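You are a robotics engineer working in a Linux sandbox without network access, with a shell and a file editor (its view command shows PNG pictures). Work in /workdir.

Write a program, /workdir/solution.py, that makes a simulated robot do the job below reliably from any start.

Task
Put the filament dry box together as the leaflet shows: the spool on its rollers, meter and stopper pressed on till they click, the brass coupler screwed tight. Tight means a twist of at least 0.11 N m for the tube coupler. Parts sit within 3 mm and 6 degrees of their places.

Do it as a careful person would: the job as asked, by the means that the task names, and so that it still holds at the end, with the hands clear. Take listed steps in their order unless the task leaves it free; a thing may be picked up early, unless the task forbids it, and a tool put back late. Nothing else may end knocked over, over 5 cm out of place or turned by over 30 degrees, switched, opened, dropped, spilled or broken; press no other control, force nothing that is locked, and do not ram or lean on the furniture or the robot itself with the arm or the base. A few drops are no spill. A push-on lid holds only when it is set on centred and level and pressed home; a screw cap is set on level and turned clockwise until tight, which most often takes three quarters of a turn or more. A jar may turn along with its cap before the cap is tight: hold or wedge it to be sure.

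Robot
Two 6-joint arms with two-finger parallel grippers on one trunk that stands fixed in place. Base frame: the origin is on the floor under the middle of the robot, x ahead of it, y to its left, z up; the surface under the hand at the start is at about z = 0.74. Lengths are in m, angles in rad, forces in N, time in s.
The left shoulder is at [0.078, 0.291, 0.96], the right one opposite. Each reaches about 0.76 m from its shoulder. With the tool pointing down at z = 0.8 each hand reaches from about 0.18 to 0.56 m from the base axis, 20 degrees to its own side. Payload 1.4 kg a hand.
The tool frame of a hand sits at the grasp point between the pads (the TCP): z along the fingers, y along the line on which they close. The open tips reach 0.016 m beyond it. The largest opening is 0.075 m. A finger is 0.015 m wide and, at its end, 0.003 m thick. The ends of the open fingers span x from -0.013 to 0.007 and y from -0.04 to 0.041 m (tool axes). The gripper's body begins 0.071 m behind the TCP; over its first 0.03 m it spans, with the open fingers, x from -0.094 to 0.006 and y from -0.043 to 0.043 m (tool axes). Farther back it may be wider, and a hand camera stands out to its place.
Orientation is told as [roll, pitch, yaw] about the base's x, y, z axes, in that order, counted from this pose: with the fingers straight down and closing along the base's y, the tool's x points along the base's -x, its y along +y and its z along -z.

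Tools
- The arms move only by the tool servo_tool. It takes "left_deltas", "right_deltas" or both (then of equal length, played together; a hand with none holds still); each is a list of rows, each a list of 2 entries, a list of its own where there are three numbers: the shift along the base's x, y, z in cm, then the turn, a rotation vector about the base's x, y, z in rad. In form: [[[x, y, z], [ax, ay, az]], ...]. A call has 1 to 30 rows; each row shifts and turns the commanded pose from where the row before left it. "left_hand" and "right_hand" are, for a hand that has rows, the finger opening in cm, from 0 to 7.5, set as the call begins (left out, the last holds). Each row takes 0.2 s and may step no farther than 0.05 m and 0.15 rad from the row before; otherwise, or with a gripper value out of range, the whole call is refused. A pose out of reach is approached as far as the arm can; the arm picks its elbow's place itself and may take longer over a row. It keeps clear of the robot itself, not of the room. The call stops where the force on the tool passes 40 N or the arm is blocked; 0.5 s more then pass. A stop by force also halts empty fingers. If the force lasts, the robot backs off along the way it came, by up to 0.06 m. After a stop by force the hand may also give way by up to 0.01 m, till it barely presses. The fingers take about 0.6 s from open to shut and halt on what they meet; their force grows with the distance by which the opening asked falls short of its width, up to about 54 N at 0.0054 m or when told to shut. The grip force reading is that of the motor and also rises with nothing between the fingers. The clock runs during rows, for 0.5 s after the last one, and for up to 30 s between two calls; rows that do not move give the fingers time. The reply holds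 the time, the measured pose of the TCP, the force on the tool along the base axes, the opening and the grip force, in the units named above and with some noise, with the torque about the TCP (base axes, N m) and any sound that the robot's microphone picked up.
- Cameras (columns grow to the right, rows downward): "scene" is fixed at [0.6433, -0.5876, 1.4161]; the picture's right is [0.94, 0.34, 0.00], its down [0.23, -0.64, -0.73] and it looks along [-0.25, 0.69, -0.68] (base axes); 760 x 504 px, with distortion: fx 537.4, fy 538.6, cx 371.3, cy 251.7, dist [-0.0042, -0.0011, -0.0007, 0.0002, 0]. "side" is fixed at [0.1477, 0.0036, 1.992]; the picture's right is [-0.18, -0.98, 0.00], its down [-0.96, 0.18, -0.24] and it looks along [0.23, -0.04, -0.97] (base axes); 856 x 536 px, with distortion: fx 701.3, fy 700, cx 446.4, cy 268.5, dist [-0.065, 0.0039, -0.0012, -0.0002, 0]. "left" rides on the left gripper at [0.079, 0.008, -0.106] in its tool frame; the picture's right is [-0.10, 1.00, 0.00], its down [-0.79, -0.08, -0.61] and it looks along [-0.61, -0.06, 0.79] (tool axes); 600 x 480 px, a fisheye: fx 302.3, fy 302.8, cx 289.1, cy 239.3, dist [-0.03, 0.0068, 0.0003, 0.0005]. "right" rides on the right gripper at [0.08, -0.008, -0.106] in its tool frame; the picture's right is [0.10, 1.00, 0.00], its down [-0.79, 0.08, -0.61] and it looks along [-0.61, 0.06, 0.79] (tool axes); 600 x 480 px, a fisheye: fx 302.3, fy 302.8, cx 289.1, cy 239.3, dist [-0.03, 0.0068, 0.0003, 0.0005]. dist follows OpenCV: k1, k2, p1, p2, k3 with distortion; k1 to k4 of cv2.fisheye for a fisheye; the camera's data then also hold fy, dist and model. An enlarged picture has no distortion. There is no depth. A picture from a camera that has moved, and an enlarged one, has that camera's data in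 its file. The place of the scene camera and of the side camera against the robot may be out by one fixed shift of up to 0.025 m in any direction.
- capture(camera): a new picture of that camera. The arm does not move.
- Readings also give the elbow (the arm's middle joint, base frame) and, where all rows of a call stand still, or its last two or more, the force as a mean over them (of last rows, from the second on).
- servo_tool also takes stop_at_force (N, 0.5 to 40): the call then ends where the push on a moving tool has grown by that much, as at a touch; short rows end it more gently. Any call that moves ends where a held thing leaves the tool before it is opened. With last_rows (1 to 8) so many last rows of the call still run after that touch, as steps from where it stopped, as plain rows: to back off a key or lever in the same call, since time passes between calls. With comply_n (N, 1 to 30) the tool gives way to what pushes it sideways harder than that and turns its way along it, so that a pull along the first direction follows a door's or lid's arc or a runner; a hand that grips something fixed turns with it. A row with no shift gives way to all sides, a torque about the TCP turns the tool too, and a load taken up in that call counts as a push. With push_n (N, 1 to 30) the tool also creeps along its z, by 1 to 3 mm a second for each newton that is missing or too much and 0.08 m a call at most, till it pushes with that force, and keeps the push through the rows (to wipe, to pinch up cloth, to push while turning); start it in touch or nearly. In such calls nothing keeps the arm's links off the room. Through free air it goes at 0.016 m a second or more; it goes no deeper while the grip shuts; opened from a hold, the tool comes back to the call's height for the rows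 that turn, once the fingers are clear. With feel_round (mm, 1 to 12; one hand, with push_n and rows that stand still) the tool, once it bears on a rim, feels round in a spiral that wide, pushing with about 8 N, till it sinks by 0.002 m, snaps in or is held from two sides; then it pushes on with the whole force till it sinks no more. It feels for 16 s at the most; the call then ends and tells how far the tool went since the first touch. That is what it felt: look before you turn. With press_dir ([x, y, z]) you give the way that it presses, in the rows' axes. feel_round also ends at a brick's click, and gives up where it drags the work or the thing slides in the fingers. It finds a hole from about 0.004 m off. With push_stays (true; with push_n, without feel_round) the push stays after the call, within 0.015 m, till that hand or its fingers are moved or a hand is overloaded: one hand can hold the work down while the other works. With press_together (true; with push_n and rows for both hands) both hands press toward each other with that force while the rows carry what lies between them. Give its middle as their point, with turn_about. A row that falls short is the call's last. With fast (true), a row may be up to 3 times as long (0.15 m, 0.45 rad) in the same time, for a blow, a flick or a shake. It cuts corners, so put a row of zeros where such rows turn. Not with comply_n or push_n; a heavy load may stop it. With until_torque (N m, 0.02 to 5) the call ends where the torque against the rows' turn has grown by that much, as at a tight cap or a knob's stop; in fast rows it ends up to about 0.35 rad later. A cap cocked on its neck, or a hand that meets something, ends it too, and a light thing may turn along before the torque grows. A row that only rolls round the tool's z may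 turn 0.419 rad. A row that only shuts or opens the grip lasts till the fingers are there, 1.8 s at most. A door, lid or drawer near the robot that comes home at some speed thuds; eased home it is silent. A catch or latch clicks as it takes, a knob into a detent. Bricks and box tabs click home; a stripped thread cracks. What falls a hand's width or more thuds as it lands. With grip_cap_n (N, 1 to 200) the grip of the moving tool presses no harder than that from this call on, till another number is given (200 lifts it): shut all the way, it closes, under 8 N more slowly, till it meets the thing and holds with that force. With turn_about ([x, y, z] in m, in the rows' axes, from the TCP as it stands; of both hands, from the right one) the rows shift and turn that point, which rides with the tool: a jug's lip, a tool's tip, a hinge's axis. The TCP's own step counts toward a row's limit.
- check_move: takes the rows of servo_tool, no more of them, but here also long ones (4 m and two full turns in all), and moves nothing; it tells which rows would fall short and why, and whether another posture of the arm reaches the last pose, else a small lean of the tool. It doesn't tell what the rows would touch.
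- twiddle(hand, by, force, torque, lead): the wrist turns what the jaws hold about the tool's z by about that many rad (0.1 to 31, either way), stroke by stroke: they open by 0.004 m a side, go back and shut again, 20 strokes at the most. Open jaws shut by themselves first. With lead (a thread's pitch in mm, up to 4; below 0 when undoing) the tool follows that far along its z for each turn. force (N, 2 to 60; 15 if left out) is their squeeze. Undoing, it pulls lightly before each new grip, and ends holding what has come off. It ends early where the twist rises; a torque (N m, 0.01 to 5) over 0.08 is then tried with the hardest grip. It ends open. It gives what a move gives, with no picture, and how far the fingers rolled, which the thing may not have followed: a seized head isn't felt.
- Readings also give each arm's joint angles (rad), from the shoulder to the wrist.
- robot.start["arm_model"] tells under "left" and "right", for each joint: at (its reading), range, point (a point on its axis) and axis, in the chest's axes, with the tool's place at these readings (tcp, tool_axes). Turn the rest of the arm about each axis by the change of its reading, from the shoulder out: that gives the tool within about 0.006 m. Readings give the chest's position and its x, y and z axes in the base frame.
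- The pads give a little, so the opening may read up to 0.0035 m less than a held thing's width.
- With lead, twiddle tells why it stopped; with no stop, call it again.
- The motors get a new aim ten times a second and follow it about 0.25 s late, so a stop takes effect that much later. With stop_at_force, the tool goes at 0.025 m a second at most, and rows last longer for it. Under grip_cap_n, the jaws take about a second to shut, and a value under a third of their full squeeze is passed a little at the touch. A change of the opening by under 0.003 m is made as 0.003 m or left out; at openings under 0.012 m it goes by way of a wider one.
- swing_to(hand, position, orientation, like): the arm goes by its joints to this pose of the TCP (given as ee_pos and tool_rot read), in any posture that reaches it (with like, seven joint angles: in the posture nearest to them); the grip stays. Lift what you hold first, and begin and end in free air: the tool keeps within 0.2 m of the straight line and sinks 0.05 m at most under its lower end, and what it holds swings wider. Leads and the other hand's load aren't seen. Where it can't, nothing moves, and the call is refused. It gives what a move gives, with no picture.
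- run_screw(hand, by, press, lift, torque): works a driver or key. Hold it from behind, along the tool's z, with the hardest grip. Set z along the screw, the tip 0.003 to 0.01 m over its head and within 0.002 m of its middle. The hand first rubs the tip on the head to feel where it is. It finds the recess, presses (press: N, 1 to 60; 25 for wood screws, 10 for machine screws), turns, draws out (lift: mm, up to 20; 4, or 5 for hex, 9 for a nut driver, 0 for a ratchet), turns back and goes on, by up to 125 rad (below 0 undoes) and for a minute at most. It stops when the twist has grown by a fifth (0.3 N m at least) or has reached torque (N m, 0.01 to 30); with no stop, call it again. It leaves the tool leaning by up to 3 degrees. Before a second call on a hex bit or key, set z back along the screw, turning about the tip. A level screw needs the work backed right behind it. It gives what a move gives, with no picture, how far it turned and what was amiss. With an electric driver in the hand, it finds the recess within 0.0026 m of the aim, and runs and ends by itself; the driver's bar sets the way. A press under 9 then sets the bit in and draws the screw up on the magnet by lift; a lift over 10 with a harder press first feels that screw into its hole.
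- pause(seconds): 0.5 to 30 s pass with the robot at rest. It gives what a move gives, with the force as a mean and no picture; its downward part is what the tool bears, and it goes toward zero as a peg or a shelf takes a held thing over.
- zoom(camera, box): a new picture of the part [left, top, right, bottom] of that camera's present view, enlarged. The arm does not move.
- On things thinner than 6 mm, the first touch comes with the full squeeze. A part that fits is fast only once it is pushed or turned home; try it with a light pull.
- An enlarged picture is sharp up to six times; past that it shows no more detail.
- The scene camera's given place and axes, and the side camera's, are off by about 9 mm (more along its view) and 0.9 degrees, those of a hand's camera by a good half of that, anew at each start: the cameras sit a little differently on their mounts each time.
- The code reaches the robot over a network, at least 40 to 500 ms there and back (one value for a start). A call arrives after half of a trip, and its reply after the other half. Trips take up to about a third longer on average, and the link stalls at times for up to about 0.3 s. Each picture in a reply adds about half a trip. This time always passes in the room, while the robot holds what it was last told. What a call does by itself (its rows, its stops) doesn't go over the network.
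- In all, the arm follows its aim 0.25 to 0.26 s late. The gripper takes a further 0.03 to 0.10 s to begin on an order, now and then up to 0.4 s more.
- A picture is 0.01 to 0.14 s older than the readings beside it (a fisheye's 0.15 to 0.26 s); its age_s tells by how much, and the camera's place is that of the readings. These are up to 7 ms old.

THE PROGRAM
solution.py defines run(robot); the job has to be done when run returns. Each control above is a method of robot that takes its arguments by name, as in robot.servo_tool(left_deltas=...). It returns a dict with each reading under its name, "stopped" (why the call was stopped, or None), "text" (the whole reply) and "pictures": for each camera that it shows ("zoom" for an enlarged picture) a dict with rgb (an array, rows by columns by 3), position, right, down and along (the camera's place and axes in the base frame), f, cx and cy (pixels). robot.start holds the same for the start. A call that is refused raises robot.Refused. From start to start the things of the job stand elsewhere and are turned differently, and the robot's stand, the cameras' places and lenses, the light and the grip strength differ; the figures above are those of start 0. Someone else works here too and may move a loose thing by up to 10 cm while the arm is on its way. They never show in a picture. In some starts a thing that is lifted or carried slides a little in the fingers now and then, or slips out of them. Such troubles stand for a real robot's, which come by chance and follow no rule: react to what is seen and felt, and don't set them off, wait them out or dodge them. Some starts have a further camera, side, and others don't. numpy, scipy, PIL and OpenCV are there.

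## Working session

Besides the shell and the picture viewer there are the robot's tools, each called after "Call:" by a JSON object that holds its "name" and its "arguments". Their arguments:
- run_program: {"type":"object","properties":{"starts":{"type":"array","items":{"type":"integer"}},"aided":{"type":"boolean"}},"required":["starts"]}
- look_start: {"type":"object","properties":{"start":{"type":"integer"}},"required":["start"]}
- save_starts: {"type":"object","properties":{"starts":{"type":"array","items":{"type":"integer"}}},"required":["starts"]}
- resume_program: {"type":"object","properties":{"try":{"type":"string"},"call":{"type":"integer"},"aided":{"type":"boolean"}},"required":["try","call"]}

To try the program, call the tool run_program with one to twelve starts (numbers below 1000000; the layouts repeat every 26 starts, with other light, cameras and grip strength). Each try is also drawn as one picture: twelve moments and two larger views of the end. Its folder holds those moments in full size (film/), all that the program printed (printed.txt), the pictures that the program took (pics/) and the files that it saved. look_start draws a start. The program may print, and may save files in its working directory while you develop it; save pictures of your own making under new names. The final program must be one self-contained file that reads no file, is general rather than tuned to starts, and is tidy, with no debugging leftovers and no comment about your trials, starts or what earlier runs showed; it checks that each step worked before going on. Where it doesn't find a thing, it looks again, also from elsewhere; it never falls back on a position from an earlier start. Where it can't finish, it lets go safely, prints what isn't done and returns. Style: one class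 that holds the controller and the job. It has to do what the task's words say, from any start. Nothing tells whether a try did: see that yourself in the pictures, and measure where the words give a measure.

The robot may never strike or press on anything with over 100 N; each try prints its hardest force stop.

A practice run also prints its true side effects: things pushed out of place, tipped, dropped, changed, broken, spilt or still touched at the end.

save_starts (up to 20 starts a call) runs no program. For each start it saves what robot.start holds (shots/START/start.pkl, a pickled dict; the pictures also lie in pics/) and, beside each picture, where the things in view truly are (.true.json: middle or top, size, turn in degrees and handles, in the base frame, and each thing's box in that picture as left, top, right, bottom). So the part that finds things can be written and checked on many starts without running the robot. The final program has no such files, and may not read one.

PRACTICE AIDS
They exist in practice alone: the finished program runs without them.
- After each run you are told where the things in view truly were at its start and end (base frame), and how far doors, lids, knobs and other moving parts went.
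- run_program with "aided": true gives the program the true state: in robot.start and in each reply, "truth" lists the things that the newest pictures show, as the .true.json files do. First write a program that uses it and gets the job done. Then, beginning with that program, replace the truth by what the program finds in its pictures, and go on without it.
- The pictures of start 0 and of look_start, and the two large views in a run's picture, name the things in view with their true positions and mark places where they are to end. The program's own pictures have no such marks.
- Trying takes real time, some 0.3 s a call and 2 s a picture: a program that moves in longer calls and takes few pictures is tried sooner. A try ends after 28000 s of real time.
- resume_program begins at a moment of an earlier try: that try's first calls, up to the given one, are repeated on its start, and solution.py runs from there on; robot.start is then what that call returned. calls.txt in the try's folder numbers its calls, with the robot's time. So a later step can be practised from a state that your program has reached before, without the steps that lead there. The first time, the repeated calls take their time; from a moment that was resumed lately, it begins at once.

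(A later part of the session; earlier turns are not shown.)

```bash
cd /workdir; mkdir -p dev
cat > dev/common.py <<'E'
import numpy as np, cv2, pickle
from scipy.spatial.transform import Rotation as Rot
R0=np.diag([-1.,1,-1])
def rv(v): return cv2.Rodrigues(np.asarray(v,float))[0]
def logR(R): return Rot.from_matrix(R).as_rotvec()
def Rz(a): return rv([0,0,a])
def Ry(a): return rv([0,a,0])
def Rx(a): return rv([a,0,0])
def rpy2R(r): return Rz(r[2])@Ry(r[1])@Rx(r[0])@R0
def R2rpy(R): return Rot.from_matrix(R@R0).as_euler('xyz')
def SE(R=np.eye(3),p=(0,0,0)):
    T=np.eye(4);T[:3,:3]=R;T[:3,3]=p;return T
def inv(T): return SE(T[:3,:3].T,-T[:3,:3].T@T[:3,3])
def tf(T,P): return np.asarray(P)@T[:3,:3].T+T[:3,3]
def camT(p):
    R=np.c_[p['right'],p['down'],p['along']]; u,_,v=np.linalg.svd(R); return SE(u@v,p['position'])
def proj(p,Pc):
    Pc=np.atleast_2d(Pc); x=Pc[:,0]/Pc[:,2]; y=Pc[:,1]/Pc[:,2]; d=p.get('dist'); m=p.get('model')
    if m=='fisheye':
        r=np.hypot(Pc[:,0],Pc[:,1]); th=np.arctan2(r,Pc[:,2]); t2=th*th
        td=th*(1+t2*(d[0]+t2*(d[1]+t2*(d[2]+t2*d[3])))); s=td/np.maximum(r,1e-12); x=Pc[:,0]*s;y=Pc[:,1]*s
    elif d is not None:
        r2=x*x+y*y; k=1+r2*(d[0]+r2*(d[1]+r2*d[4]))
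        x,y=x*k+2*d[2]*x*y+d[3]*(r2+2*x*x), y*k+d[2]*(r2+2*y*y)+2*d[3]*x*y
    return np.c_[p['f']*x+p['cx'],p.get('fy',p['f'])*y+p['cy']]
def rays(p,uv):
    uv=np.atleast_2d(np.asarray(uv,float)); x=(uv[:,0]-p['cx'])/p['f']; y=(uv[:,1]-p['cy'])/p.get('fy',p['f']); d=p.get('dist'); m=p.get('model')
    if m=='fisheye':
        td=np.hypot(x,y); th=td.copy()
        for _ in range(8):
            t2=th*th; th=td/(1+t2*(d[0]+t2*(d[1]+t2*(d[2]+t2*d[3]))))
        s=np.sin(th)/np.maximum(td,1e-12); return np.c_[x*s,y*s,np.cos(th)]
    if d is not None:
        x0,y0=x.copy(),y.copy()
        for _ in range(8):
            r2=x*x+y*y; k=1+r2*(d[0]+r2*(d[1]+r2*d[4]))
            x,y=(x0-2*d[2]*x*y-d[3]*(r2+2*x*x))/k,(y0-d[2]*(r2+2*y*y)-2*d[3]*x*y)/k
    v=np.c_[x,y,np.ones_like(x)]; return v/np.linalg.norm(v,axis=1,keepdims=True)
class Arm:
    def __init__(s,m,chest):
        k=[0,1,3,4,5,6]
        s.at=np.array(m['at'])[k]; s.rng=np.array(m['range'])[k]; s.pt=np.array(m['point'])[k]+chest; s.ax=np.array(m['axis'])[k]; s.ax/=np.linalg.norm(s.ax,axis=1,keepdims=True)
        u,_,v=np.linalg.svd(np.array(m['tool_axes']).T); s.T0=SE(u@v,np.array(m['tcp'])+chest)
    def chain(s,q):
        T=np.eye(4);P=[];A=[]
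        for i in range(6):
            P.append(tf(T,s.pt[i]));A.append(T[:3,:3]@s.ax[i])
            R=rv(s.ax[i]*(q[i]-s.at[i])); T=T@SE(R,s.pt[i]-R@s.pt[i])
        return T@s.T0,np.array(P),np.array(A)
    def fk(s,q): return s.chain(q)[0]
    def jac(s,q):
        T,P,A=s.chain(q); return np.r_[np.cross(A,T[:3,3]-P).T,A.T]
class Bot:
    def __init__(s,robot):
        s.r=robot; s.last=dict(robot.start); s.log=[]; s.pics=[]
        s.cmd={h:s.pose(h) for h in('left','right')}
        s.arm={h:Arm(robot.start['arm_model'][h],np.array(robot.start['chest position'])) for h in('left','right')}
        s.cams={c:p for c,p in robot.start['pictures'].items()}
    def pose(s,h): return SE(rpy2R(s.last[h+'_tool_rot']),s.last[h+'_ee_pos'])
    def q(s,h): return np.array(s.last[h+'_joint angles'])[[0,1,3,4,5,6]]
    def call(s,name,**k):
        r=getattr(s.r,name)(**k)
        if 't' in r: s.last={a:b for a,b in r.items() if a!='pictures'}
        s.log.append((name,k,{a:b for a,b in r.items() if a!='pictures'}))
        return r
    def rows(s,A,B,step=0.03,ang=0.1,n=None):
        d=B[:3,3]-A[:3,3]; w=logR(B[:3,:3]@A[:3,:3].T)
        n=n or max(1,int(np.ceil(max(np.linalg.norm(d)/step,np.linalg.norm(w)/ang))))
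        return [[list(map(float,d*100/n)),list(map(float,w/n))]]*n
    def move(s,h,T,grip=None,step=0.03,ang=0.1,still=0,**k):
        rows=s.rows(s.cmd[h],T,step,ang)+[[[0,0,0],[0,0,0]]]*still
        if grip is not None: k[h+'_hand']=grip*100
        for i in range(0,len(rows),30): r=s.call('servo_tool',**{h+'_deltas':rows[i:i+30]},**k)
        s.cmd[h]=T.copy(); return r
    def err(s,h,T):
        P=s.pose(h); return np.round((P[:3,3]-T[:3,3])*1000,1),np.round(np.degrees(logR(P[:3,:3]@T[:3,:3].T)),2)
    def shot(s,cam,box=None,tag=''):
        r=s.call('zoom',camera=cam,box=[int(round(b)) for b in box]) if box is not None else s.call('capture',camera=cam)
        p=dict(list(r['pictures'].values())[0]); p['cam']=cam; p['tag']=tag; p['box']=box; p['state']=dict(s.last); p['truth']=r.get('truth'); p['cmd']={h:T.copy() for h,T in s.cmd.items()}
        if box is None: s.cams[cam]=p
        s.pics.append(p); return p
    def look(s,cam,P,rad,tag=''):
        p=s.cams[cam]; Pc=tf(inv(camT(p)),P); c=proj(p,Pc)[0]; H,W=p['rgb'].shape[:2]
        h=max(rad/np.linalg.norm(Pc)*p['f'],H/12); w=h*W/H
        return s.shot(cam,[max(0,c[0]-w),max(0,c[1]-h),min(W,c[0]+w),min(H,c[1]+h)],tag)
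    def thing(s,name,T=None):
        return [t for t in (T or s.r.start['truth']) if t['name']==name]
    def save(s,f='data.pkl'):
        pickle.dump(dict(pics=s.pics,log=s.log,start=dict(s.r.start)),open(f,'wb'))
def tool(p,yaw=0,pitch=0,roll=0): return SE(rpy2R(np.radians([roll,pitch,yaw])),p)
E
cat > solution.py <<'E'
import sys; sys.path.insert(0,'/workdir/dev')
from common import *
def run(robot):
    b=Bot(robot)
    print(b.pose('left')[:3,3],b.pose('right')[:3,3])
    b.move('left',tool([0.2,0.52,1.0],yaw=45)); b.move('right',tool([0.2,-0.52,1.0],yaw=-45))
    for cam in('scene','side'):
        if cam not in b.cams: continue
        T=b.shot(cam)['truth']
        for t in T:
            if t['name'] in('roller base','spool roller','desiccant cartridge','sample spool','clear hood','humidity meter','outlet stopper','tube coupler'):
                b.look(cam,t['centre'],max(t['size'])*0.55,t['name'])
    B=np.array(b.thing('roller base')[0]['centre'])
    h='right'
    for (dx,dy,z,yaw,pitch) in [(0,-0.1,.95,0,0),(0,0,.9,0,0),(0,0,.86,0,0),(0,0,.9,0,0),(0,0,.9,40,0),(0,0,.9,90,0),(0,0,.9,120,0),(0,0,.9,40,0),(0,0,.9,40,-20),(0,0,.9,40,20),(0,0,.9,40,0),(0.05,0,.9,40,0),(-0.05,0,.9,40,0),(0,0,.9,40,0),(0,-0.05,.9,40,0),(0,0,.9,40,0),(0,0,.9,-30,0)]:
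        T=tool([B[0]+dx,B[1]+dy-0.03,z],yaw,pitch)
        r=b.move(h,T,still=1); print(dx,dy,z,yaw,pitch,*b.err(h,T),r[h+'_ft_force'],r['stopped'],r['t'])
        b.shot(h); b.look(h,B,0.12,'kin')
    T=tool([B[0],B[1]-0.03,.9],40,0); b.move(h,T)
    for ax in range(3):
        for d in [2]*5+[-2]*8+[2]*3:
            T=T.copy(); T[ax,3]+=d/1000; r=b.move(h,T); print(ax,d,*b.err(h,T),np.round(b.pose(h)[:3,3]*1000,1),r[h+'_ft_force'])
    b.save()
E
```

```text
(no output)
```

Call:
{"name": "run_program", "arguments": {"starts": [19], "aided": true}}

```text
start 19: the program ran to its end; ended at 84 s after 124 calls; force stops 0; side effects: none; picture: runs/005_start19/film.png
truly, at the start (base frame, m): roller base middle [0.385, -0.014, 0.76], turned -76.0 degrees; spool roller middle [0.284, -0.216, 0.759], turned -90.0 degrees; desiccant cartridge middle [0.5, 0.052, 0.775], turned 99.0 degrees; spool roller middle [0.284, -0.276, 0.759], turned -90.0 degrees; desiccant cartridge middle [0.483, -0.123, 0.775], turned -1.0 degrees; sample spool middle [0.366, -0.37, 0.8], turned -90.0 degrees; clear hood middle [0.385, 0.155, 0.829], turned 0.0 degrees; humidity meter middle [0.205, -0.308, 0.753], turned 30.0 degrees; outlet stopper middle [0.366, 0.233, 0.754], turned -3.0 degrees; tube coupler middle [0.314, 0.242, 0.753], turned 152.0 degrees; folded blue t-shirt middle [0.355, 0.395, 0.771], turned -89.0 degrees; folded blue t-shirt middle [0.365, 0.399, 0.75], turned -91.0 degrees; dry box kit board middle [0.36, -0.05, 0.743], turned -90.0 degrees; roller rest middle [0.284, -0.245, 0.752], turned -90.0 degrees; spool cradle middle [0.44, -0.25, 0.753], turned -90.0 degrees; dry box leaflet middle [0.683, 0.0, 0.873], turned -85.0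 degrees
truly, at the end (base frame, m): roller base middle [0.385, -0.014, 0.76], turned -76.0 degrees; spool roller middle [0.284, -0.216, 0.759], turned -90.0 degrees; desiccant cartridge middle [0.5, 0.052, 0.775], turned 99.0 degrees; spool roller middle [0.284, -0.276, 0.759], turned -90.0 degrees; desiccant cartridge middle [0.483, -0.123, 0.775], turned -1.0 degrees; sample spool middle [0.366, -0.37, 0.8], turned -90.0 degrees; clear hood middle [0.385, 0.155, 0.829], turned 0.0 degrees; humidity meter middle [0.205, -0.308, 0.753], turned 30.0 degrees; outlet stopper middle [0.366, 0.233, 0.754], turned -3.0 degrees; tube coupler middle [0.314, 0.242, 0.753], turned 152.0 degrees; dry box kit board middle [0.36, -0.05, 0.743], turned -90.0 degrees; spool cradle middle [0.44, -0.25, 0.753], turned -90.0 degrees; roller rest middle [0.284, -0.245, 0.752], turned -90.0 degrees; dry box leaflet middle [0.683, 0.0, 0.873], turned -85.0 degrees; folded blue t-shirt middle [0.355, 0.395, 0.771], turned -89.0 degrees; folded blue t-shirt middle [0.365, 0.399, 0.75], turned -91.0 degrees
[-0.9, -0.6, -1.0]
1 2 [-3.6 -8.8 -5.8] [ 6.91 -9.31 -0.08] [381.4 -48.8 894.2] [-2.6, -2.6, -0.7]
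1 2 [-1.7 -8.5 -3.3] [ 7.25 -9.7  -0.08] [383.3 -46.5 896.7] [-2.9, -2.6, -0.3]
1 2 [-1.7 -8.1 -2.2] [ 7.41 -9.86  0.15] [383.3 -44.1 897.8] [-2.4, -2.1, -1.2]
1 2 [-0.6 -7.4  0.2] [  7.8  -10.29   0.31] [384.4 -41.4 900.2] [-3.7, -2.9, -1.1]
1 -2 [-0.2 -5.   0.7] [  7.86 -10.38   0.2 ] [384.8 -41.  900.7] [-2.1, -2.1, -1.2]
1 -2 [-0.1 -3.2  0.7] [  7.86 -10.38   0.2 ] [384.9 -41.2 900.7] [-1.3, -0.5, 0.4]
1 -2 [ 0.2 -1.6  0.5] [  7.86 -10.38   0.2 ] [385.2 -41.6 900.5] [-0.4, 0.4, 0.1]
1 -2 [ 0.8 -0.4  0.7] [  7.85 -10.4    0.03] [385.8 -42.4 900.7] [1.6, 0.9, 0.3]
1 -2 [0.7 0.5 0.3] [  7.77 -10.31   0.03] [385.7 -43.5 900.3] [2.4, 2.8, 1.4]
1 -2 [-0.9  1.  -1.9] [ 7.6  -9.93  0.04] [384.1 -45.  898.1] [2.5, 2.5, 0.5]
1 -2 [-1.8  2.  -2.7] [ 7.41 -9.72 -0.07] [383.2 -46.  897.3] [2.1, 3.0, 0.2]
1 -2 [-2.8  0.9 -5.2] [ 7.06 -9.34 -0.29] [382.2 -49.1 894.8] [1.8, 2.8, 0.9]
1 2 [-2.8 -1.1 -5.2] [ 7.06 -9.34 -0.29] [382.2 -49.1 894.8] [1.5, 1.5, 0.2]
1 2 [-2.9 -3.  -5.2] [ 7.06 -9.34 -0.29] [382.1 -49.  894.8] [1.1, 1.2, 1.1]
1 2 [-3.4 -4.2 -5.2] [ 7.02 -9.36 -0.19] [381.6 -48.2 894.8] [-1.2, -0.5, 0.9]
2 2 [-3.4 -4.2 -7.1] [ 7.02 -9.36 -0.19] [381.6 -48.2 894.9] [0.7, 0.1, -0.9]
2 2 [-3.3 -4.2 -8.9] [ 7.02 -9.36 -0.19] [381.7 -48.2 895.1] [-0.9, -0.9, -0.3]
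2 2 [ -4.1  -4.8 -10.9] [ 6.91 -9.23 -0.19] [380.9 -48.8 895.1] [-1.5, -2.0, -1.9]
2 2 [ -3.5  -4.3 -11.1] [ 6.99 -9.32 -0.19] [381.5 -48.3 896.9] [-1.2, -0.7, -0.7]
2 2 [ -4.   -4.6 -11.7] [ 6.84 -9.15 -0.18] [381.  -48.6 898.3] [-1.0, -1.6, -1.7]
2 -2 [-4.3 -4.8 -9.6] [ 6.81 -9.02 -0.18] [380.7 -48.8 898.4] [-1.5, 0.1, -0.8]
2 -2 [-4.  -5.1 -7.6] [ 6.81 -9.02 -0.18] [381.  -49.1 898.4] [-1.2, -0.3, 0.5]
2 -2 [-4.2 -4.8 -5.5] [ 6.81 -9.02 -0.18] [380.8 -48.8 898.5] [-0.4, -1.3, -0.5]
2 -2 [-4.1 -4.5 -3.6] [ 6.88 -9.11 -0.18] [380.9 -48.5 898.4] [0.4, 0.1, 0.2]
2 -2 [-2.6 -3.2 -1.5] [ 7.21 -9.5  -0.18] [382.4 -47.2 898.5] [1.8, 1.4, 1.3]
2 -2 [-1.1 -2.3  0.5] [ 7.4  -9.72 -0.18] [383.9 -46.3 898.5] [0.7, 1.1, 0.7]
2 -2 [-0.3 -2.1  1.8] [ 7.58 -9.94 -0.18] [384.7 -46.1 897.8] [0.7, 1.5, 1.8]
2 -2 [-0.1 -1.5  2.9] [  7.73 -10.11  -0.13] [384.9 -45.5 896.9] [1.7, 1.9, 0.4]
2 2 [-0.1 -2.2 -0.2] [  7.66 -10.03  -0.13] [384.9 -46.2 895.8] [0.1, 1.0, 1.1]
2 2 [-0.4 -1.9 -2.1] [  7.66 -10.03  -0.13] [384.6 -45.9 895.9] [0.7, 0.8, -0.2]
2 2 [-0.2 -2.2 -4.1] [  7.66 -10.03  -0.13] [384.8 -46.2 895.9] [0.2, 1.7, -0.4]
```

```bash
cd /workdir; ls runs
```

```text
003_start0
004_start3
005_start19
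```

```bash
cd /workdir; head -52 runs/005_start19/printed.txt; cat > /tmp/d.py <<'E'
import sys; sys.path.insert(0,'/workdir/dev')
from common import *
D=pickle.load(open('runs/005_start19/data.pkl','rb'))
for n,k,r in D['log']:
    if n=='servo_tool' and r['t']<38: print(r['t'],r['right_joint angles'],[l for l in r['text'].split('\n') if 'reach' in l or 'short' in l])
for i,p in enumerate(D['pics'][:26]): print(i,p['cam'],p['tag'],p['rgb'].shape,p['f'],p['cx'],p['cy'],p['along'])
E
python3 /tmp/d.py
```

```text
[0.341  0.2021 0.9717] [ 0.2647 -0.0871  1.033 ]
0 -0.1 0.95 0 0 [-2.5 -1.2  1.8] [ 0.52 -0.28  0.52] [-4.2, -2.1, -2.0] None 12.2
0 0 0.9 0 0 [-5.  -3.3  5. ] [0.11 0.57 0.69] [-3.3, -3.4, -1.3] None 14.0
0 0 0.86 0 0 [-0.1  0.5 11.1] [ 0.8  -0.28  0.52] [0.3, 0.3, 0.6] None 15.3
0 0 0.9 0 0 [-2.3 -1.5 -6.9] [-0.12  0.92  0.52] [-2.2, -1.4, -1.7] None 16.6
0 0 0.9 40 0 [-1.  -0.8  5.1] [ 0.89 -0.46 -1.49] [-4.3, -2.8, -1.3] None 19.0
0 0 0.9 90 0 [-1.  -2.9 -8.8] [-0.9   1.5  -1.49] [3.8, 1.9, 0.7] None 21.7
0 0 0.9 120 0 [-0.5 -2.8 -9.1] [-0.73  1.3  -1.4 ] [2.9, 2.7, -0.3] None 23.9
0 0 0.9 40 0 [-2.9  2.1  5.2] [ 0.83 -0.34  1.71] [-3.8, -3.5, -1.8] None 27.6
0 0 0.9 40 -20 [-2.4  1.5 -6.2] [-1.32  1.21  1.01] [3.3, 3.9, 1.0] None 29.4
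0 0 0.9 40 20 [-2.6  1.4  3.5] [  9.33 -10.05   0.95] [-6.0, -4.8, -0.7] None 31.4
0 0 0.9 40 0 [-4.8 -0.6 -8. ] [ 6.89 -7.91  0.86] [2.8, 2.2, -0.5] None 33.1
0.05 0 0.9 40 0 [-2.7 -2.5  2.7] [  8.03 -10.46  -0.58] [-4.6, -3.6, -1.5] None 34.4
-0.05 0 0.9 40 0 [-2.3 -2.6 -7. ] [ 7.49 -7.85  0.74] [3.0, 2.1, 0.0] None 36.1
0 0 0.9 40 0 [-3.7 -1.7  0.7] [  8.54 -10.19  -0.57] [-2.6, -2.4, -0.7] None 37.5
0 -0.05 0.9 40 0 [-0.6 -2.7 -6.5] [ 6.69 -8.89 -0.86] [3.4, 2.7, 0.1] None 38.8
0 0 0.9 40 0 [-2.2 -3.1  1.4] [  8.71 -10.04   0.92] [-3.5, -2.9, -1.5] None 40.1
0 0 0.9 -30 0 [-6.5  1.3  2.7] [ -5.16 -10.84   1.55] [-3.4, -2.1, -0.9] None 43.7
0 2 [-0.5 -3.9  1.4] [  7.57 -10.25  -1.  ] [386.5 -47.9 901.4] [-0.6, -0.1, -0.6]
0 2 [-2.4 -3.9  1.4] [  7.58 -10.24  -0.88] [386.6 -47.9 901.4] [-1.4, -1.3, -0.3]
0 2 [-3.7 -4.7  1.4] [  7.59 -10.23  -0.77] [387.3 -48.7 901.4] [-3.0, -2.6, -0.8]
0 2 [-4.7 -4.1  2.5] [  7.66 -10.4   -0.78] [388.3 -48.1 902.5] [-4.4, -2.6, -0.4]
0 2 [-4.9 -3.6  2. ] [  7.71 -10.35  -0.66] [390.1 -47.6 902. ] [-3.7, -2.1, -0.7]
0 -2 [-3.  -3.4  2.1] [  7.79 -10.44  -0.54] [390.  -47.4 902.1] [-3.1, -1.4, -0.8]
0 -2 [-1.3 -3.1  2.1] [  7.79 -10.44  -0.54] [389.7 -47.1 902.1] [-1.0, -0.4, -0.1]
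0 -2 [ 0.2 -2.4  2. ] [  7.8  -10.43  -0.48] [389.2 -46.4 902. ] [-0.2, 0.9, -0.1]
0 -2 [ 1.9 -2.2  2. ] [  7.81 -10.42  -0.37] [388.9 -46.2 902. ] [1.9, 1.1, 1.3]
0 -2 [ 2.5 -2.7  1. ] [  7.63 -10.2   -0.37] [387.5 -46.7 901. ] [2.7, 1.6, 0.4]
0 -2 [ 2.2 -4.5 -1.8] [ 7.22 -9.72 -0.37] [385.2 -48.5 898.2] [2.9, 1.9, 0.9]
0 -2 [ 2.5 -5.2 -3.4] [ 7.04 -9.5  -0.36] [383.5 -49.2 896.6] [1.8, 0.8, -0.4]
0 -2 [ 1.4 -5.5 -6.4] [ 6.79 -9.18 -0.19] [380.4 -49.5 893.6] [3.0, 1.9, 0.8]
0 2 [-0.4 -5.4 -6.5] [ 6.79 -9.18 -0.19] [380.6 -49.4 893.5] [3.3, 0.9, -0.1]
0 2 [-2.3 -5.5 -6.6] [ 6.79 -9.18 -0.19] [380.7 -49.5 893.4] [0.2, 0.1, -0.3]
0 2 [-3.9 -5.9 -6.4] [ 6.79 -9.18 -0.19] [381.1 -49.9 893.6] [-0.9, -0.9, -0.9]
1 2 [-4.1 -7.5 -6.4] [ 6.84 -9.15 -0.18] [380.9 -49.5 893.6] [-0.9, -0.6, -1.0]
1 2 [-3.6 -8.8 -5.8] [ 6.91 -9.31 -0.08] [381.4 -48.8 894.2] [-2.6, -2.6, -0.7]
1 2 [-1.7 -8.5 -3.3] [ 7.25 -9.7  -0.08] [383.3 -46.5 896.7] [-2.9, -2.6, -0.3]
1 2 [-1.7 -8.1 -2.2] [ 7.41 -9.86  0.15] [383.3 -44.1 897.8] [-2.4, -2.1, -1.2]
1 2 [-0.6 -7.4  0.2] [  7.8  -10.29   0.31] [384.4 -41.4 900.2] [-3.7, -2.9, -1.1]
1 -2 [-0.2 -5.   0.7] [  7.86 -10.38   0.2 ] [384.8 -41.  900.7] [-2.1, -2.1, -1.2]
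1 -2 [-0.1 -3.2  0.7] [  7.86 -10.38   0.2 ] [384.9 -41.2 900.7] [-1.3, -0.5, 0.4]
1 -2 [ 0.2 -1.6  0.5] [  7.86 -10.38   0.2 ] [385.2 -41.6 900.5] [-0.4, 0.4, 0.1]
1 -2 [ 0.8 -0.4  0.7] [  7.85 -10.4    0.03] [385.8 -42.4 900.7] [1.6, 0.9, 0.3]
1 -2 [0.7 0.5 0.3] [  7.77 -10.31   0.03] [385.7 -43.5 900.3] [2.4, 2.8, 1.4]
1 -2 [-0.9  1.  -1.9] [ 7.6  -9.93  0.04] [384.1 -45.  898.1] [2.5, 2.5, 0.5]
1 -2 [-1.8  2.  -2.7] [ 7.41 -9.72 -0.07] [383.2 -46.  897.3] [2.1, 3.0, 0.2]
1 -2 [-2.8  0.9 -5.2] [ 7.06 -9.34 -0.29] [382.2 -49.1 894.8] [1.8, 2.8, 0.9]
1 2 [-2.8 -1.1 -5.2] [ 7.06 -9.34 -0.29] [382.2 -49.1 894.8] [1.5, 1.5, 0.2]
1 2 [-2.9 -3.  -5.2] [ 7.06 -9.34 -0.29] [382.1 -49.  894.8] [1.1, 1.2, 1.1]
1 2 [-3.4 -4.2 -5.2] [ 7.02 -9.36 -0.19] [381.6 -48.2 894.8] [-1.2, -0.5, 0.9]
2 2 [-3.4 -4.2 -7.1] [ 7.02 -9.36 -0.19] [381.6 -48.2 894.9] [0.7, 0.1, -0.9]
2 2 [-3.3 -4.2 -8.9] [ 7.02 -9.36 -0.19] [381.7 -48.2 895.1] [-0.9, -0.9, -0.3]
3.0 [0.714, 0.204, 0.0, 1.382, 1.52, 1.583, 0.707] []
6.6 [-0.969, 0.115, 0.0, 1.642, 1.401, 1.581, -0.169] []
12.2 [0.398, 0.489, 0.0, 1.325, 1.319, 1.566, 0.389] []
14.0 [0.606, 0.716, 0.0, 1.152, 1.281, 1.564, 0.593] []
15.3 [0.606, 0.74, 0.0, 1.243, 1.147, 1.564, 0.597] []
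16.6 [0.606, 0.742, 0.0, 1.155, 1.257, 1.564, 0.595] []
19.0 [0.665, 0.754, 0.0, 1.082, 1.29, 1.564, -0.007] []
21.7 [0.738, 0.733, 0.0, 1.178, 1.26, 1.564, -0.806] []
23.9 [0.764, 0.642, 0.0, 1.328, 1.197, 1.564, -1.306] []
27.6 [0.677, 0.757, 0.0, 1.077, 1.295, 1.564, -0.051] []
29.4 [0.674, 0.449, 0.0, 1.609, 0.764, 1.562, -0.04] []
31.4 [0.675, 0.925, 0.0, 0.812, 1.515, 1.566, -0.042] ['right hand out of reach, approached as far as the arm can: row 6 (row 6: joint 4 at its end (1 is at the shoulder); short by 0.001 m and 0.105 rad)']
33.1 [0.674, 0.565, 0.0, 1.431, 0.962, 1.562, -0.038] []
34.4 [0.602, 0.684, 0.0, 1.197, 1.03, 1.56, -0.084] []
36.1 [0.744, 0.415, 0.0, 1.655, 0.883, 1.566, 0.031] []
37.5 [0.67, 0.511, 0.0, 1.482, 0.916, 1.566, -0.017] []
0 scene  (504, 760, 3) 628.0 371.3 251.7 [-0.37   -0.3937 -0.8415]
1 scene roller base (505, 760, 3) 2047.4 340.1 107.8 [-0.37   -0.3937 -0.8415]
2 scene spool roller (505, 760, 3) 3757.7 552.4 680.2 [-0.37   -0.3937 -0.8415]
3 scene desiccant cartridge (505, 760, 3) 3755.2 474.7 -484.0 [-0.37   -0.3937 -0.8415]
4 scene spool roller (505, 760, 3) 3757.7 695.8 799.5 [-0.37   -0.3937 -0.8415]
5 scene desiccant cartridge (505, 760, 3) 3778.6 917.4 57.9 [-0.37   -0.3937 -0.8415]
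6 scene sample spool (505, 760, 3) 3778.6 1164.2 940.6 [-0.37   -0.3937 -0.8415]
7 scene clear hood (505, 760, 3) 1869.7 63.4 -59.7 [-0.37   -0.3937 -0.8415]
8 scene humidity meter (505, 760, 3) 3757.7 558.3 990.5 [-0.37   -0.3937 -0.8415]
9 scene outlet stopper (505, 760, 3) 3750.3 -529.9 -692.6 [-0.37   -0.3937 -0.8415]
10 scene tube coupler (505, 760, 3) 3752.8 -709.9 -567.6 [-0.37   -0.3937 -0.8415]
11 side  (536, 856, 3) 701.3 446.4 268.5 [ 0.2675  0.883  -0.3858]
12 side roller base (537, 856, 3) 4072.4 555.4 72.8 [ 0.2675  0.883  -0.3858]
13 side spool roller (537, 856, 3) 4150.2 682.9 -198.9 [ 0.2675  0.883  -0.3858]
14 side desiccant cartridge (537, 856, 3) 4214.6 339.9 195.6 [ 0.2675  0.883  -0.3858]
15 side spool roller (537, 856, 3) 4180.7 643.2 -283.5 [ 0.2675  0.883  -0.3858]
16 side desiccant cartridge (537, 856, 3) 4162.1 242.6 20.4 [ 0.2675  0.883  -0.3858]
17 side sample spool (537, 856, 3) 4180.7 331.4 -277.0 [ 0.2675  0.883  -0.3858]
18 side clear hood (537, 856, 3) 4214.6 665.2 370.5 [ 0.2675  0.883  -0.3858]
19 side humidity meter (537, 856, 3) 4174.1 849.5 -379.0 [ 0.2675  0.883  -0.3858]
20 side outlet stopper (537, 856, 3) 4210.5 743.2 273.9 [ 0.2675  0.883  -0.3858]
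21 side tube coupler (537, 856, 3) 4162.1 856.1 265.1 [ 0.2675  0.883  -0.3858]
22 right  (480, 600, 3) 302.3 289.1 239.3 [ 0.614   0.0716 -0.7861]
23 right kin (600, 600, 3) 374.7 22.6 531.3 [ 0.6146  0.0718 -0.7856]
24 right  (480, 600, 3) 302.3 289.1 239.3 [ 0.6012  0.0686 -0.796 ]
25 right kin (600, 600, 3) 341.6 211.1 488.9 [ 0.6014  0.0681 -0.796 ]
```

```bash
cd /workdir; cat > dev/mont.py <<'E'
import numpy as np, cv2, pickle, sys
def mont(ims,cols,w,out,labels=None):
    h=max(int(round(im.shape[0]*w/im.shape[1])) for im in ims)
    M=np.zeros((h*((len(ims)+cols-1)//cols),w*cols,3),np.uint8)
    for k,im in enumerate(ims):
        hh=int(round(im.shape[0]*w/im.shape[1])); r=cv2.resize(im,(w,hh),interpolation=cv2.INTER_AREA if w<im.shape[1] else cv2.INTER_CUBIC)
        if labels is not None: cv2.putText(r,str(labels[k]),(3,14),0,0.45,(255,255,0),1,cv2.LINE_AA)
        M[(k//cols)*h:(k//cols)*h+hh,(k%cols)*w:(k%cols+1)*w]=r
    cv2.imwrite(out,M[...,::-1])
if __name__=='__main__':
    D=pickle.load(open(sys.argv[1]+'/data.pkl','rb')); idx=[int(a) for a in sys.argv[4:]]
    mont([D['pics'][i]['rgb'] for i in idx],int(sys.argv[2]),int(sys.argv[3]),'/workdir/tmp/m.png',idx)
E
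python3 dev/mont.py runs/005_start19 3 600 24 25 27 32 33 39
```

```text
(no output)
```

View /workdir/tmp/m.png

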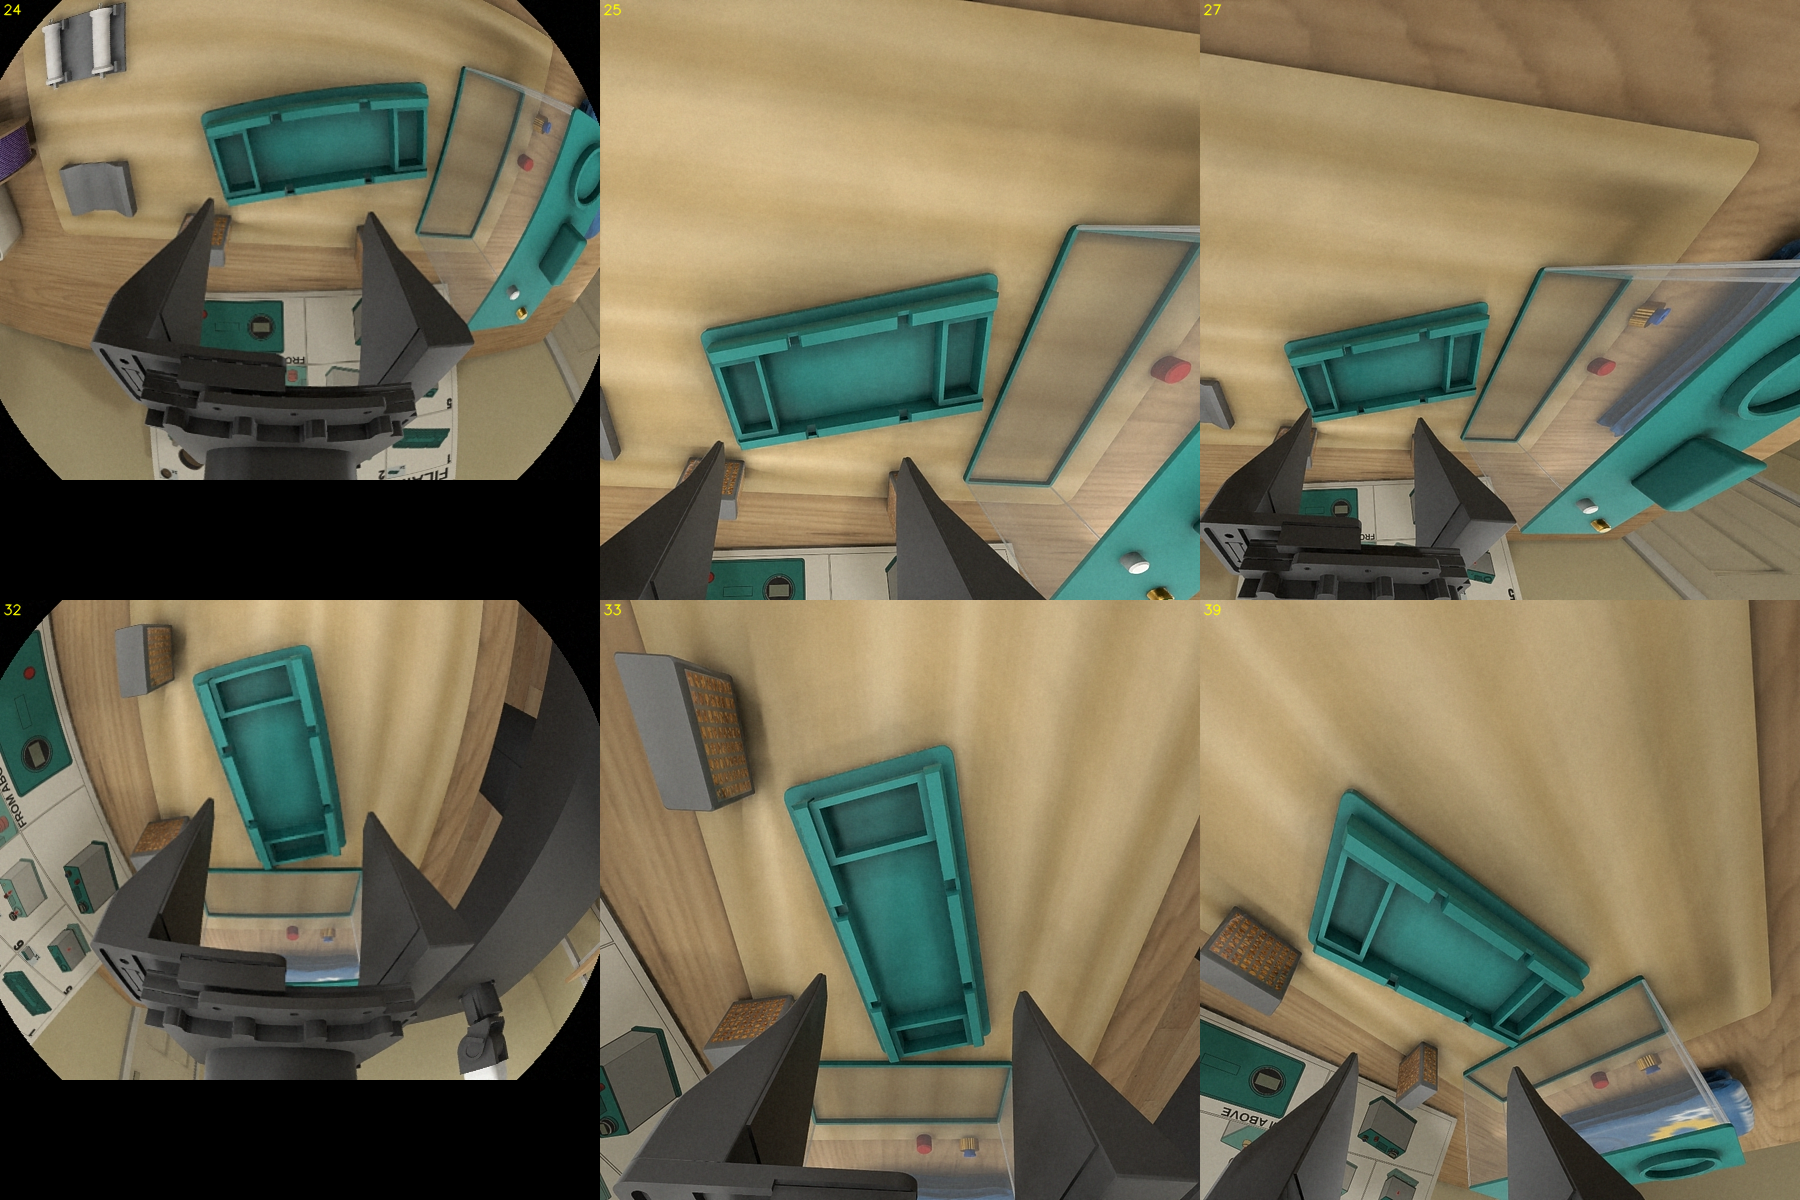

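```bash
cd /workdir; cat > /tmp/e.py <<'E'
import sys; sys.path.insert(0,'/workdir/dev')
from common import *
np.set_printoptions(suppress=True,precision=4,linewidth=160)
for i in (0,1,2,3,7,9,19,25):
    s=pickle.load(open(f'shots/{i}/start.pkl','rb'))
    for h in('left','right'):
        a=Arm(s['arm_model'][h],np.array(s['chest position'])); T,P,A=a.chain(np.array([0,0,np.pi/2,0,np.pi/2,0]))
        Tm=SE(rpy2R(s[h+'_tool_rot']),s[h+'_ee_pos']); C=inv(Tm)@camT(s['pictures'][h])
        if i<2: print(P.ravel(),A.ravel().round(2),T[:3].ravel())
        print(i,h,s['chest position'],T[:3,3],'cam',C[:3,3],logR(C[:3,:3]),s['pictures'][h]['f'],s['pictures'][h]['cx'],np.array(s[h+'_ee_pos']))
D=pickle.load(open('runs/005_start19/data.pkl','rb')); s=D['start']
a=Arm(s['arm_model']['right'],np.array(s['chest position']))
for n,k,r in D['log']:
    if n=='servo_tool' and r['t']<34:
        T=a.fk(np.array(r['right_joint angles'])[[0,1,3,4,5,6]]); print((T[:3,3]-r['right_ee_pos'])*1000, np.degrees(logR(T[:3,:3]@rpy2R(r['right_tool_rot']).T)))
E
python3 /tmp/e.py
```

```text
[0.0601 0.2999 0.919  0.0801 0.2999 0.9599 0.0802 0.2999 1.2239 0.3251 0.2999 1.2839 0.3991 0.2999 1.3234 0.4344 0.2999 1.284 ] [ 0.  0. -1.  0.  1.  0.  0.  1. -0.  0.  1. -0. -0.  0.  1. -1. -0. -0.] [ 0.0001 -0.      1.      0.5655 -0.      1.      0.      0.2999 -1.     -0.      0.0001  1.2399]
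0 left [0.0001, -0.0001, 0.9599] [0.5655 0.2999 1.2399] cam [ 0.08    0.0067 -0.1062] [-0.4979 -0.5467  1.6025] 302.3 289.1 [0.2983 0.1489 0.9716]
[ 0.0601 -0.3001  0.919   0.0801 -0.3001  0.9599  0.0801 -0.3001  1.2239  0.3251 -0.3001  1.284   0.3991 -0.3001  1.3235  0.4344 -0.3     1.284 ] [ 0.  0.  1. -0.  1.  0. -0.  1. -0. -0.  1. -0.  0.  0. -1.  1.  0.  0.] [ 0.0002 -0.      1.      0.5654  0.0001  1.      0.     -0.3001 -1.      0.0001  0.0002  1.24  ]
0 right [0.0001, -0.0001, 0.9599] [ 0.5654 -0.3001  1.24  ] cam [ 0.0789 -0.0085 -0.1063] [-0.5359 -0.485   1.4143] 302.3 289.1 [ 0.3108 -0.1169  0.9733]
[0.06   0.3    0.9191 0.08   0.3    0.96   0.08   0.3    1.224  0.325  0.3    1.2839 0.3989 0.3    1.3235 0.4343 0.3    1.284 ] [ 0.  0. -1. -0.  1.  0. -0.  1. -0. -0.  1.  0. -0. -0.  1. -1. -0.  0.] [-0.     -0.      1.      0.5653  0.      1.      0.      0.3001 -1.      0.     -0.      1.2399]
1 left [-0.0, -0.0, 0.96] [0.5653 0.3001 1.2399] cam [ 0.0789  0.0068 -0.1063] [-0.495  -0.5489  1.6018] 302.3 289.1 [0.2911 0.1613 0.9732]
[ 0.06   -0.3     0.9191  0.0799 -0.3     0.96    0.08   -0.3     1.224   0.325  -0.3     1.284   0.399  -0.3     1.3235  0.4343 -0.3     1.284 ] [ 0.  0.  1. -0.  1.  0. -0.  1.  0. -0.  1. -0. -0. -0. -1.  1.  0. -0.] [-0.0001 -0.0001  1.      0.5653 -0.0001  1.      0.0001 -0.3    -1.     -0.0001 -0.0001  1.2401]
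1 right [-0.0, -0.0, 0.96] [ 0.5653 -0.3     1.2401] cam [ 0.0787 -0.0078 -0.1062] [-0.5333 -0.4858  1.4162] 302.3 289.1 [ 0.2648 -0.0682  0.9759]
2 left [0.0001, -0.0001, 0.9601] [0.5654 0.2998 1.2401] cam [ 0.0804  0.0089 -0.1062] [-0.4961 -0.5483  1.6007] 302.3 289.1 [0.3309 0.2132 0.9732]
2 right [0.0001, -0.0001, 0.9601] [ 0.5654 -0.3002  1.2402] cam [ 0.0805 -0.0085 -0.1065] [-0.5326 -0.4839  1.4161] 302.3 289.1 [ 0.282  -0.4318  0.9703]
3 left [0.0, 0.0001, 0.9599] [0.5653 0.3001 1.2398] cam [ 0.0804  0.0083 -0.1062] [-0.4962 -0.5469  1.6009] 302.3 289.1 [0.3541 0.2523 0.9723]
3 right [0.0, 0.0001, 0.9599] [ 0.5653 -0.2999  1.24  ] cam [ 0.0796 -0.0085 -0.1064] [-0.534  -0.4838  1.415 ] 302.3 289.1 [ 0.2823 -0.43    0.9968]
7 left [-0.0001, 0.0001, 0.9599] [0.5652 0.3001 1.2399] cam [ 0.0788  0.0071 -0.1061] [-0.4958 -0.5476  1.6005] 302.3 289.1 [0.3377 0.2055 0.9732]
7 right [-0.0001, 0.0001, 0.9599] [ 0.5652 -0.2999  1.2399] cam [ 0.0789 -0.0076 -0.1064] [-0.5318 -0.4829  1.4157] 302.3 289.1 [ 0.2739 -0.4489  0.9704]
9 left [0.0, -0.0001, 0.96] [0.5653 0.2999 1.2401] cam [ 0.0799  0.0089 -0.1058] [-0.4966 -0.5458  1.6011] 302.3 289.1 [0.2986 0.1466 0.9738]
9 right [0.0, -0.0001, 0.96] [ 0.5653 -0.3001  1.24  ] cam [ 0.0806 -0.0074 -0.1063] [-0.5334 -0.4829  1.4152] 302.3 289.1 [ 0.3089 -0.1211  0.9733]
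19 left [-0.0, 0.0, 0.9599] [0.5654 0.3    1.2399] cam [ 0.0794  0.0085 -0.1062] [-0.4981 -0.5485  1.6006] 302.3 289.1 [0.341  0.2021 0.9717]
19 right [-0.0, 0.0, 0.9599] [ 0.5652 -0.3     1.2399] cam [ 0.0796 -0.0073 -0.1062] [-0.5341 -0.4833  1.4144] 302.3 289.1 [ 0.2647 -0.0871  1.033 ]
25 left [-0.0002, 0.0001, 0.9601] [0.5652 0.3002 1.2401] cam [ 0.0804  0.0075 -0.1063] [-0.4948 -0.5455  1.603 ] 302.3 289.1 [0.2997 0.1485 0.9979]
25 right [-0.0002, 0.0001, 0.9601] [ 0.5651 -0.2999  1.2402] cam [ 0.0794 -0.0085 -0.1063] [-0.5335 -0.4806  1.416 ] 302.3 289.1 [ 0.3066 -0.1421  0.9777]
[0.2332 0.0859 0.0487] [ 0.0998  0.0039 -0.0159]
[-0.025  -0.2998 -0.3716] [ 0.0658 -0.0689 -0.1084]
[ 0.3254 -0.093  -0.1255] [-0.0791 -0.0618  0.0062]
[-0.3029  0.1501 -0.119 ] [-0.0345 -0.0009  0.0634]
[-0.2908 -0.0682  0.0863] [-0.112  -0.0421  0.0065]
[-0.2114  0.3735  0.1083] [ 0.034  -0.1065  0.1179]
[0.1592 0.0589 0.0163] [-0.0325  0.0069  0.0065]
[-0.0521  0.1783  0.2375] [ 0.026  -0.0038 -0.0446]
[-0.2619  0.2802  0.3214] [-0.0173  0.0139  0.002 ]
[ 0.1248 -0.5252 -0.013 ] [-0.0832  0.0153  0.0063]
[ 0.1699 -0.0296  0.3484] [ 0.0387 -0.0871 -0.0519]
[ 0.0351 -0.6333 -0.0394] [-0.0331 -0.0139  0.0253]
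[0.1674 0.2636 0.215 ] [ 0.0124 -0.0426 -0.0166]
```

```bash
cd /workdir
python3 dev/mont.py runs/005_start19 3 600 12 13 17 18 19 21 2 8 10
```

```text
(no output)
```

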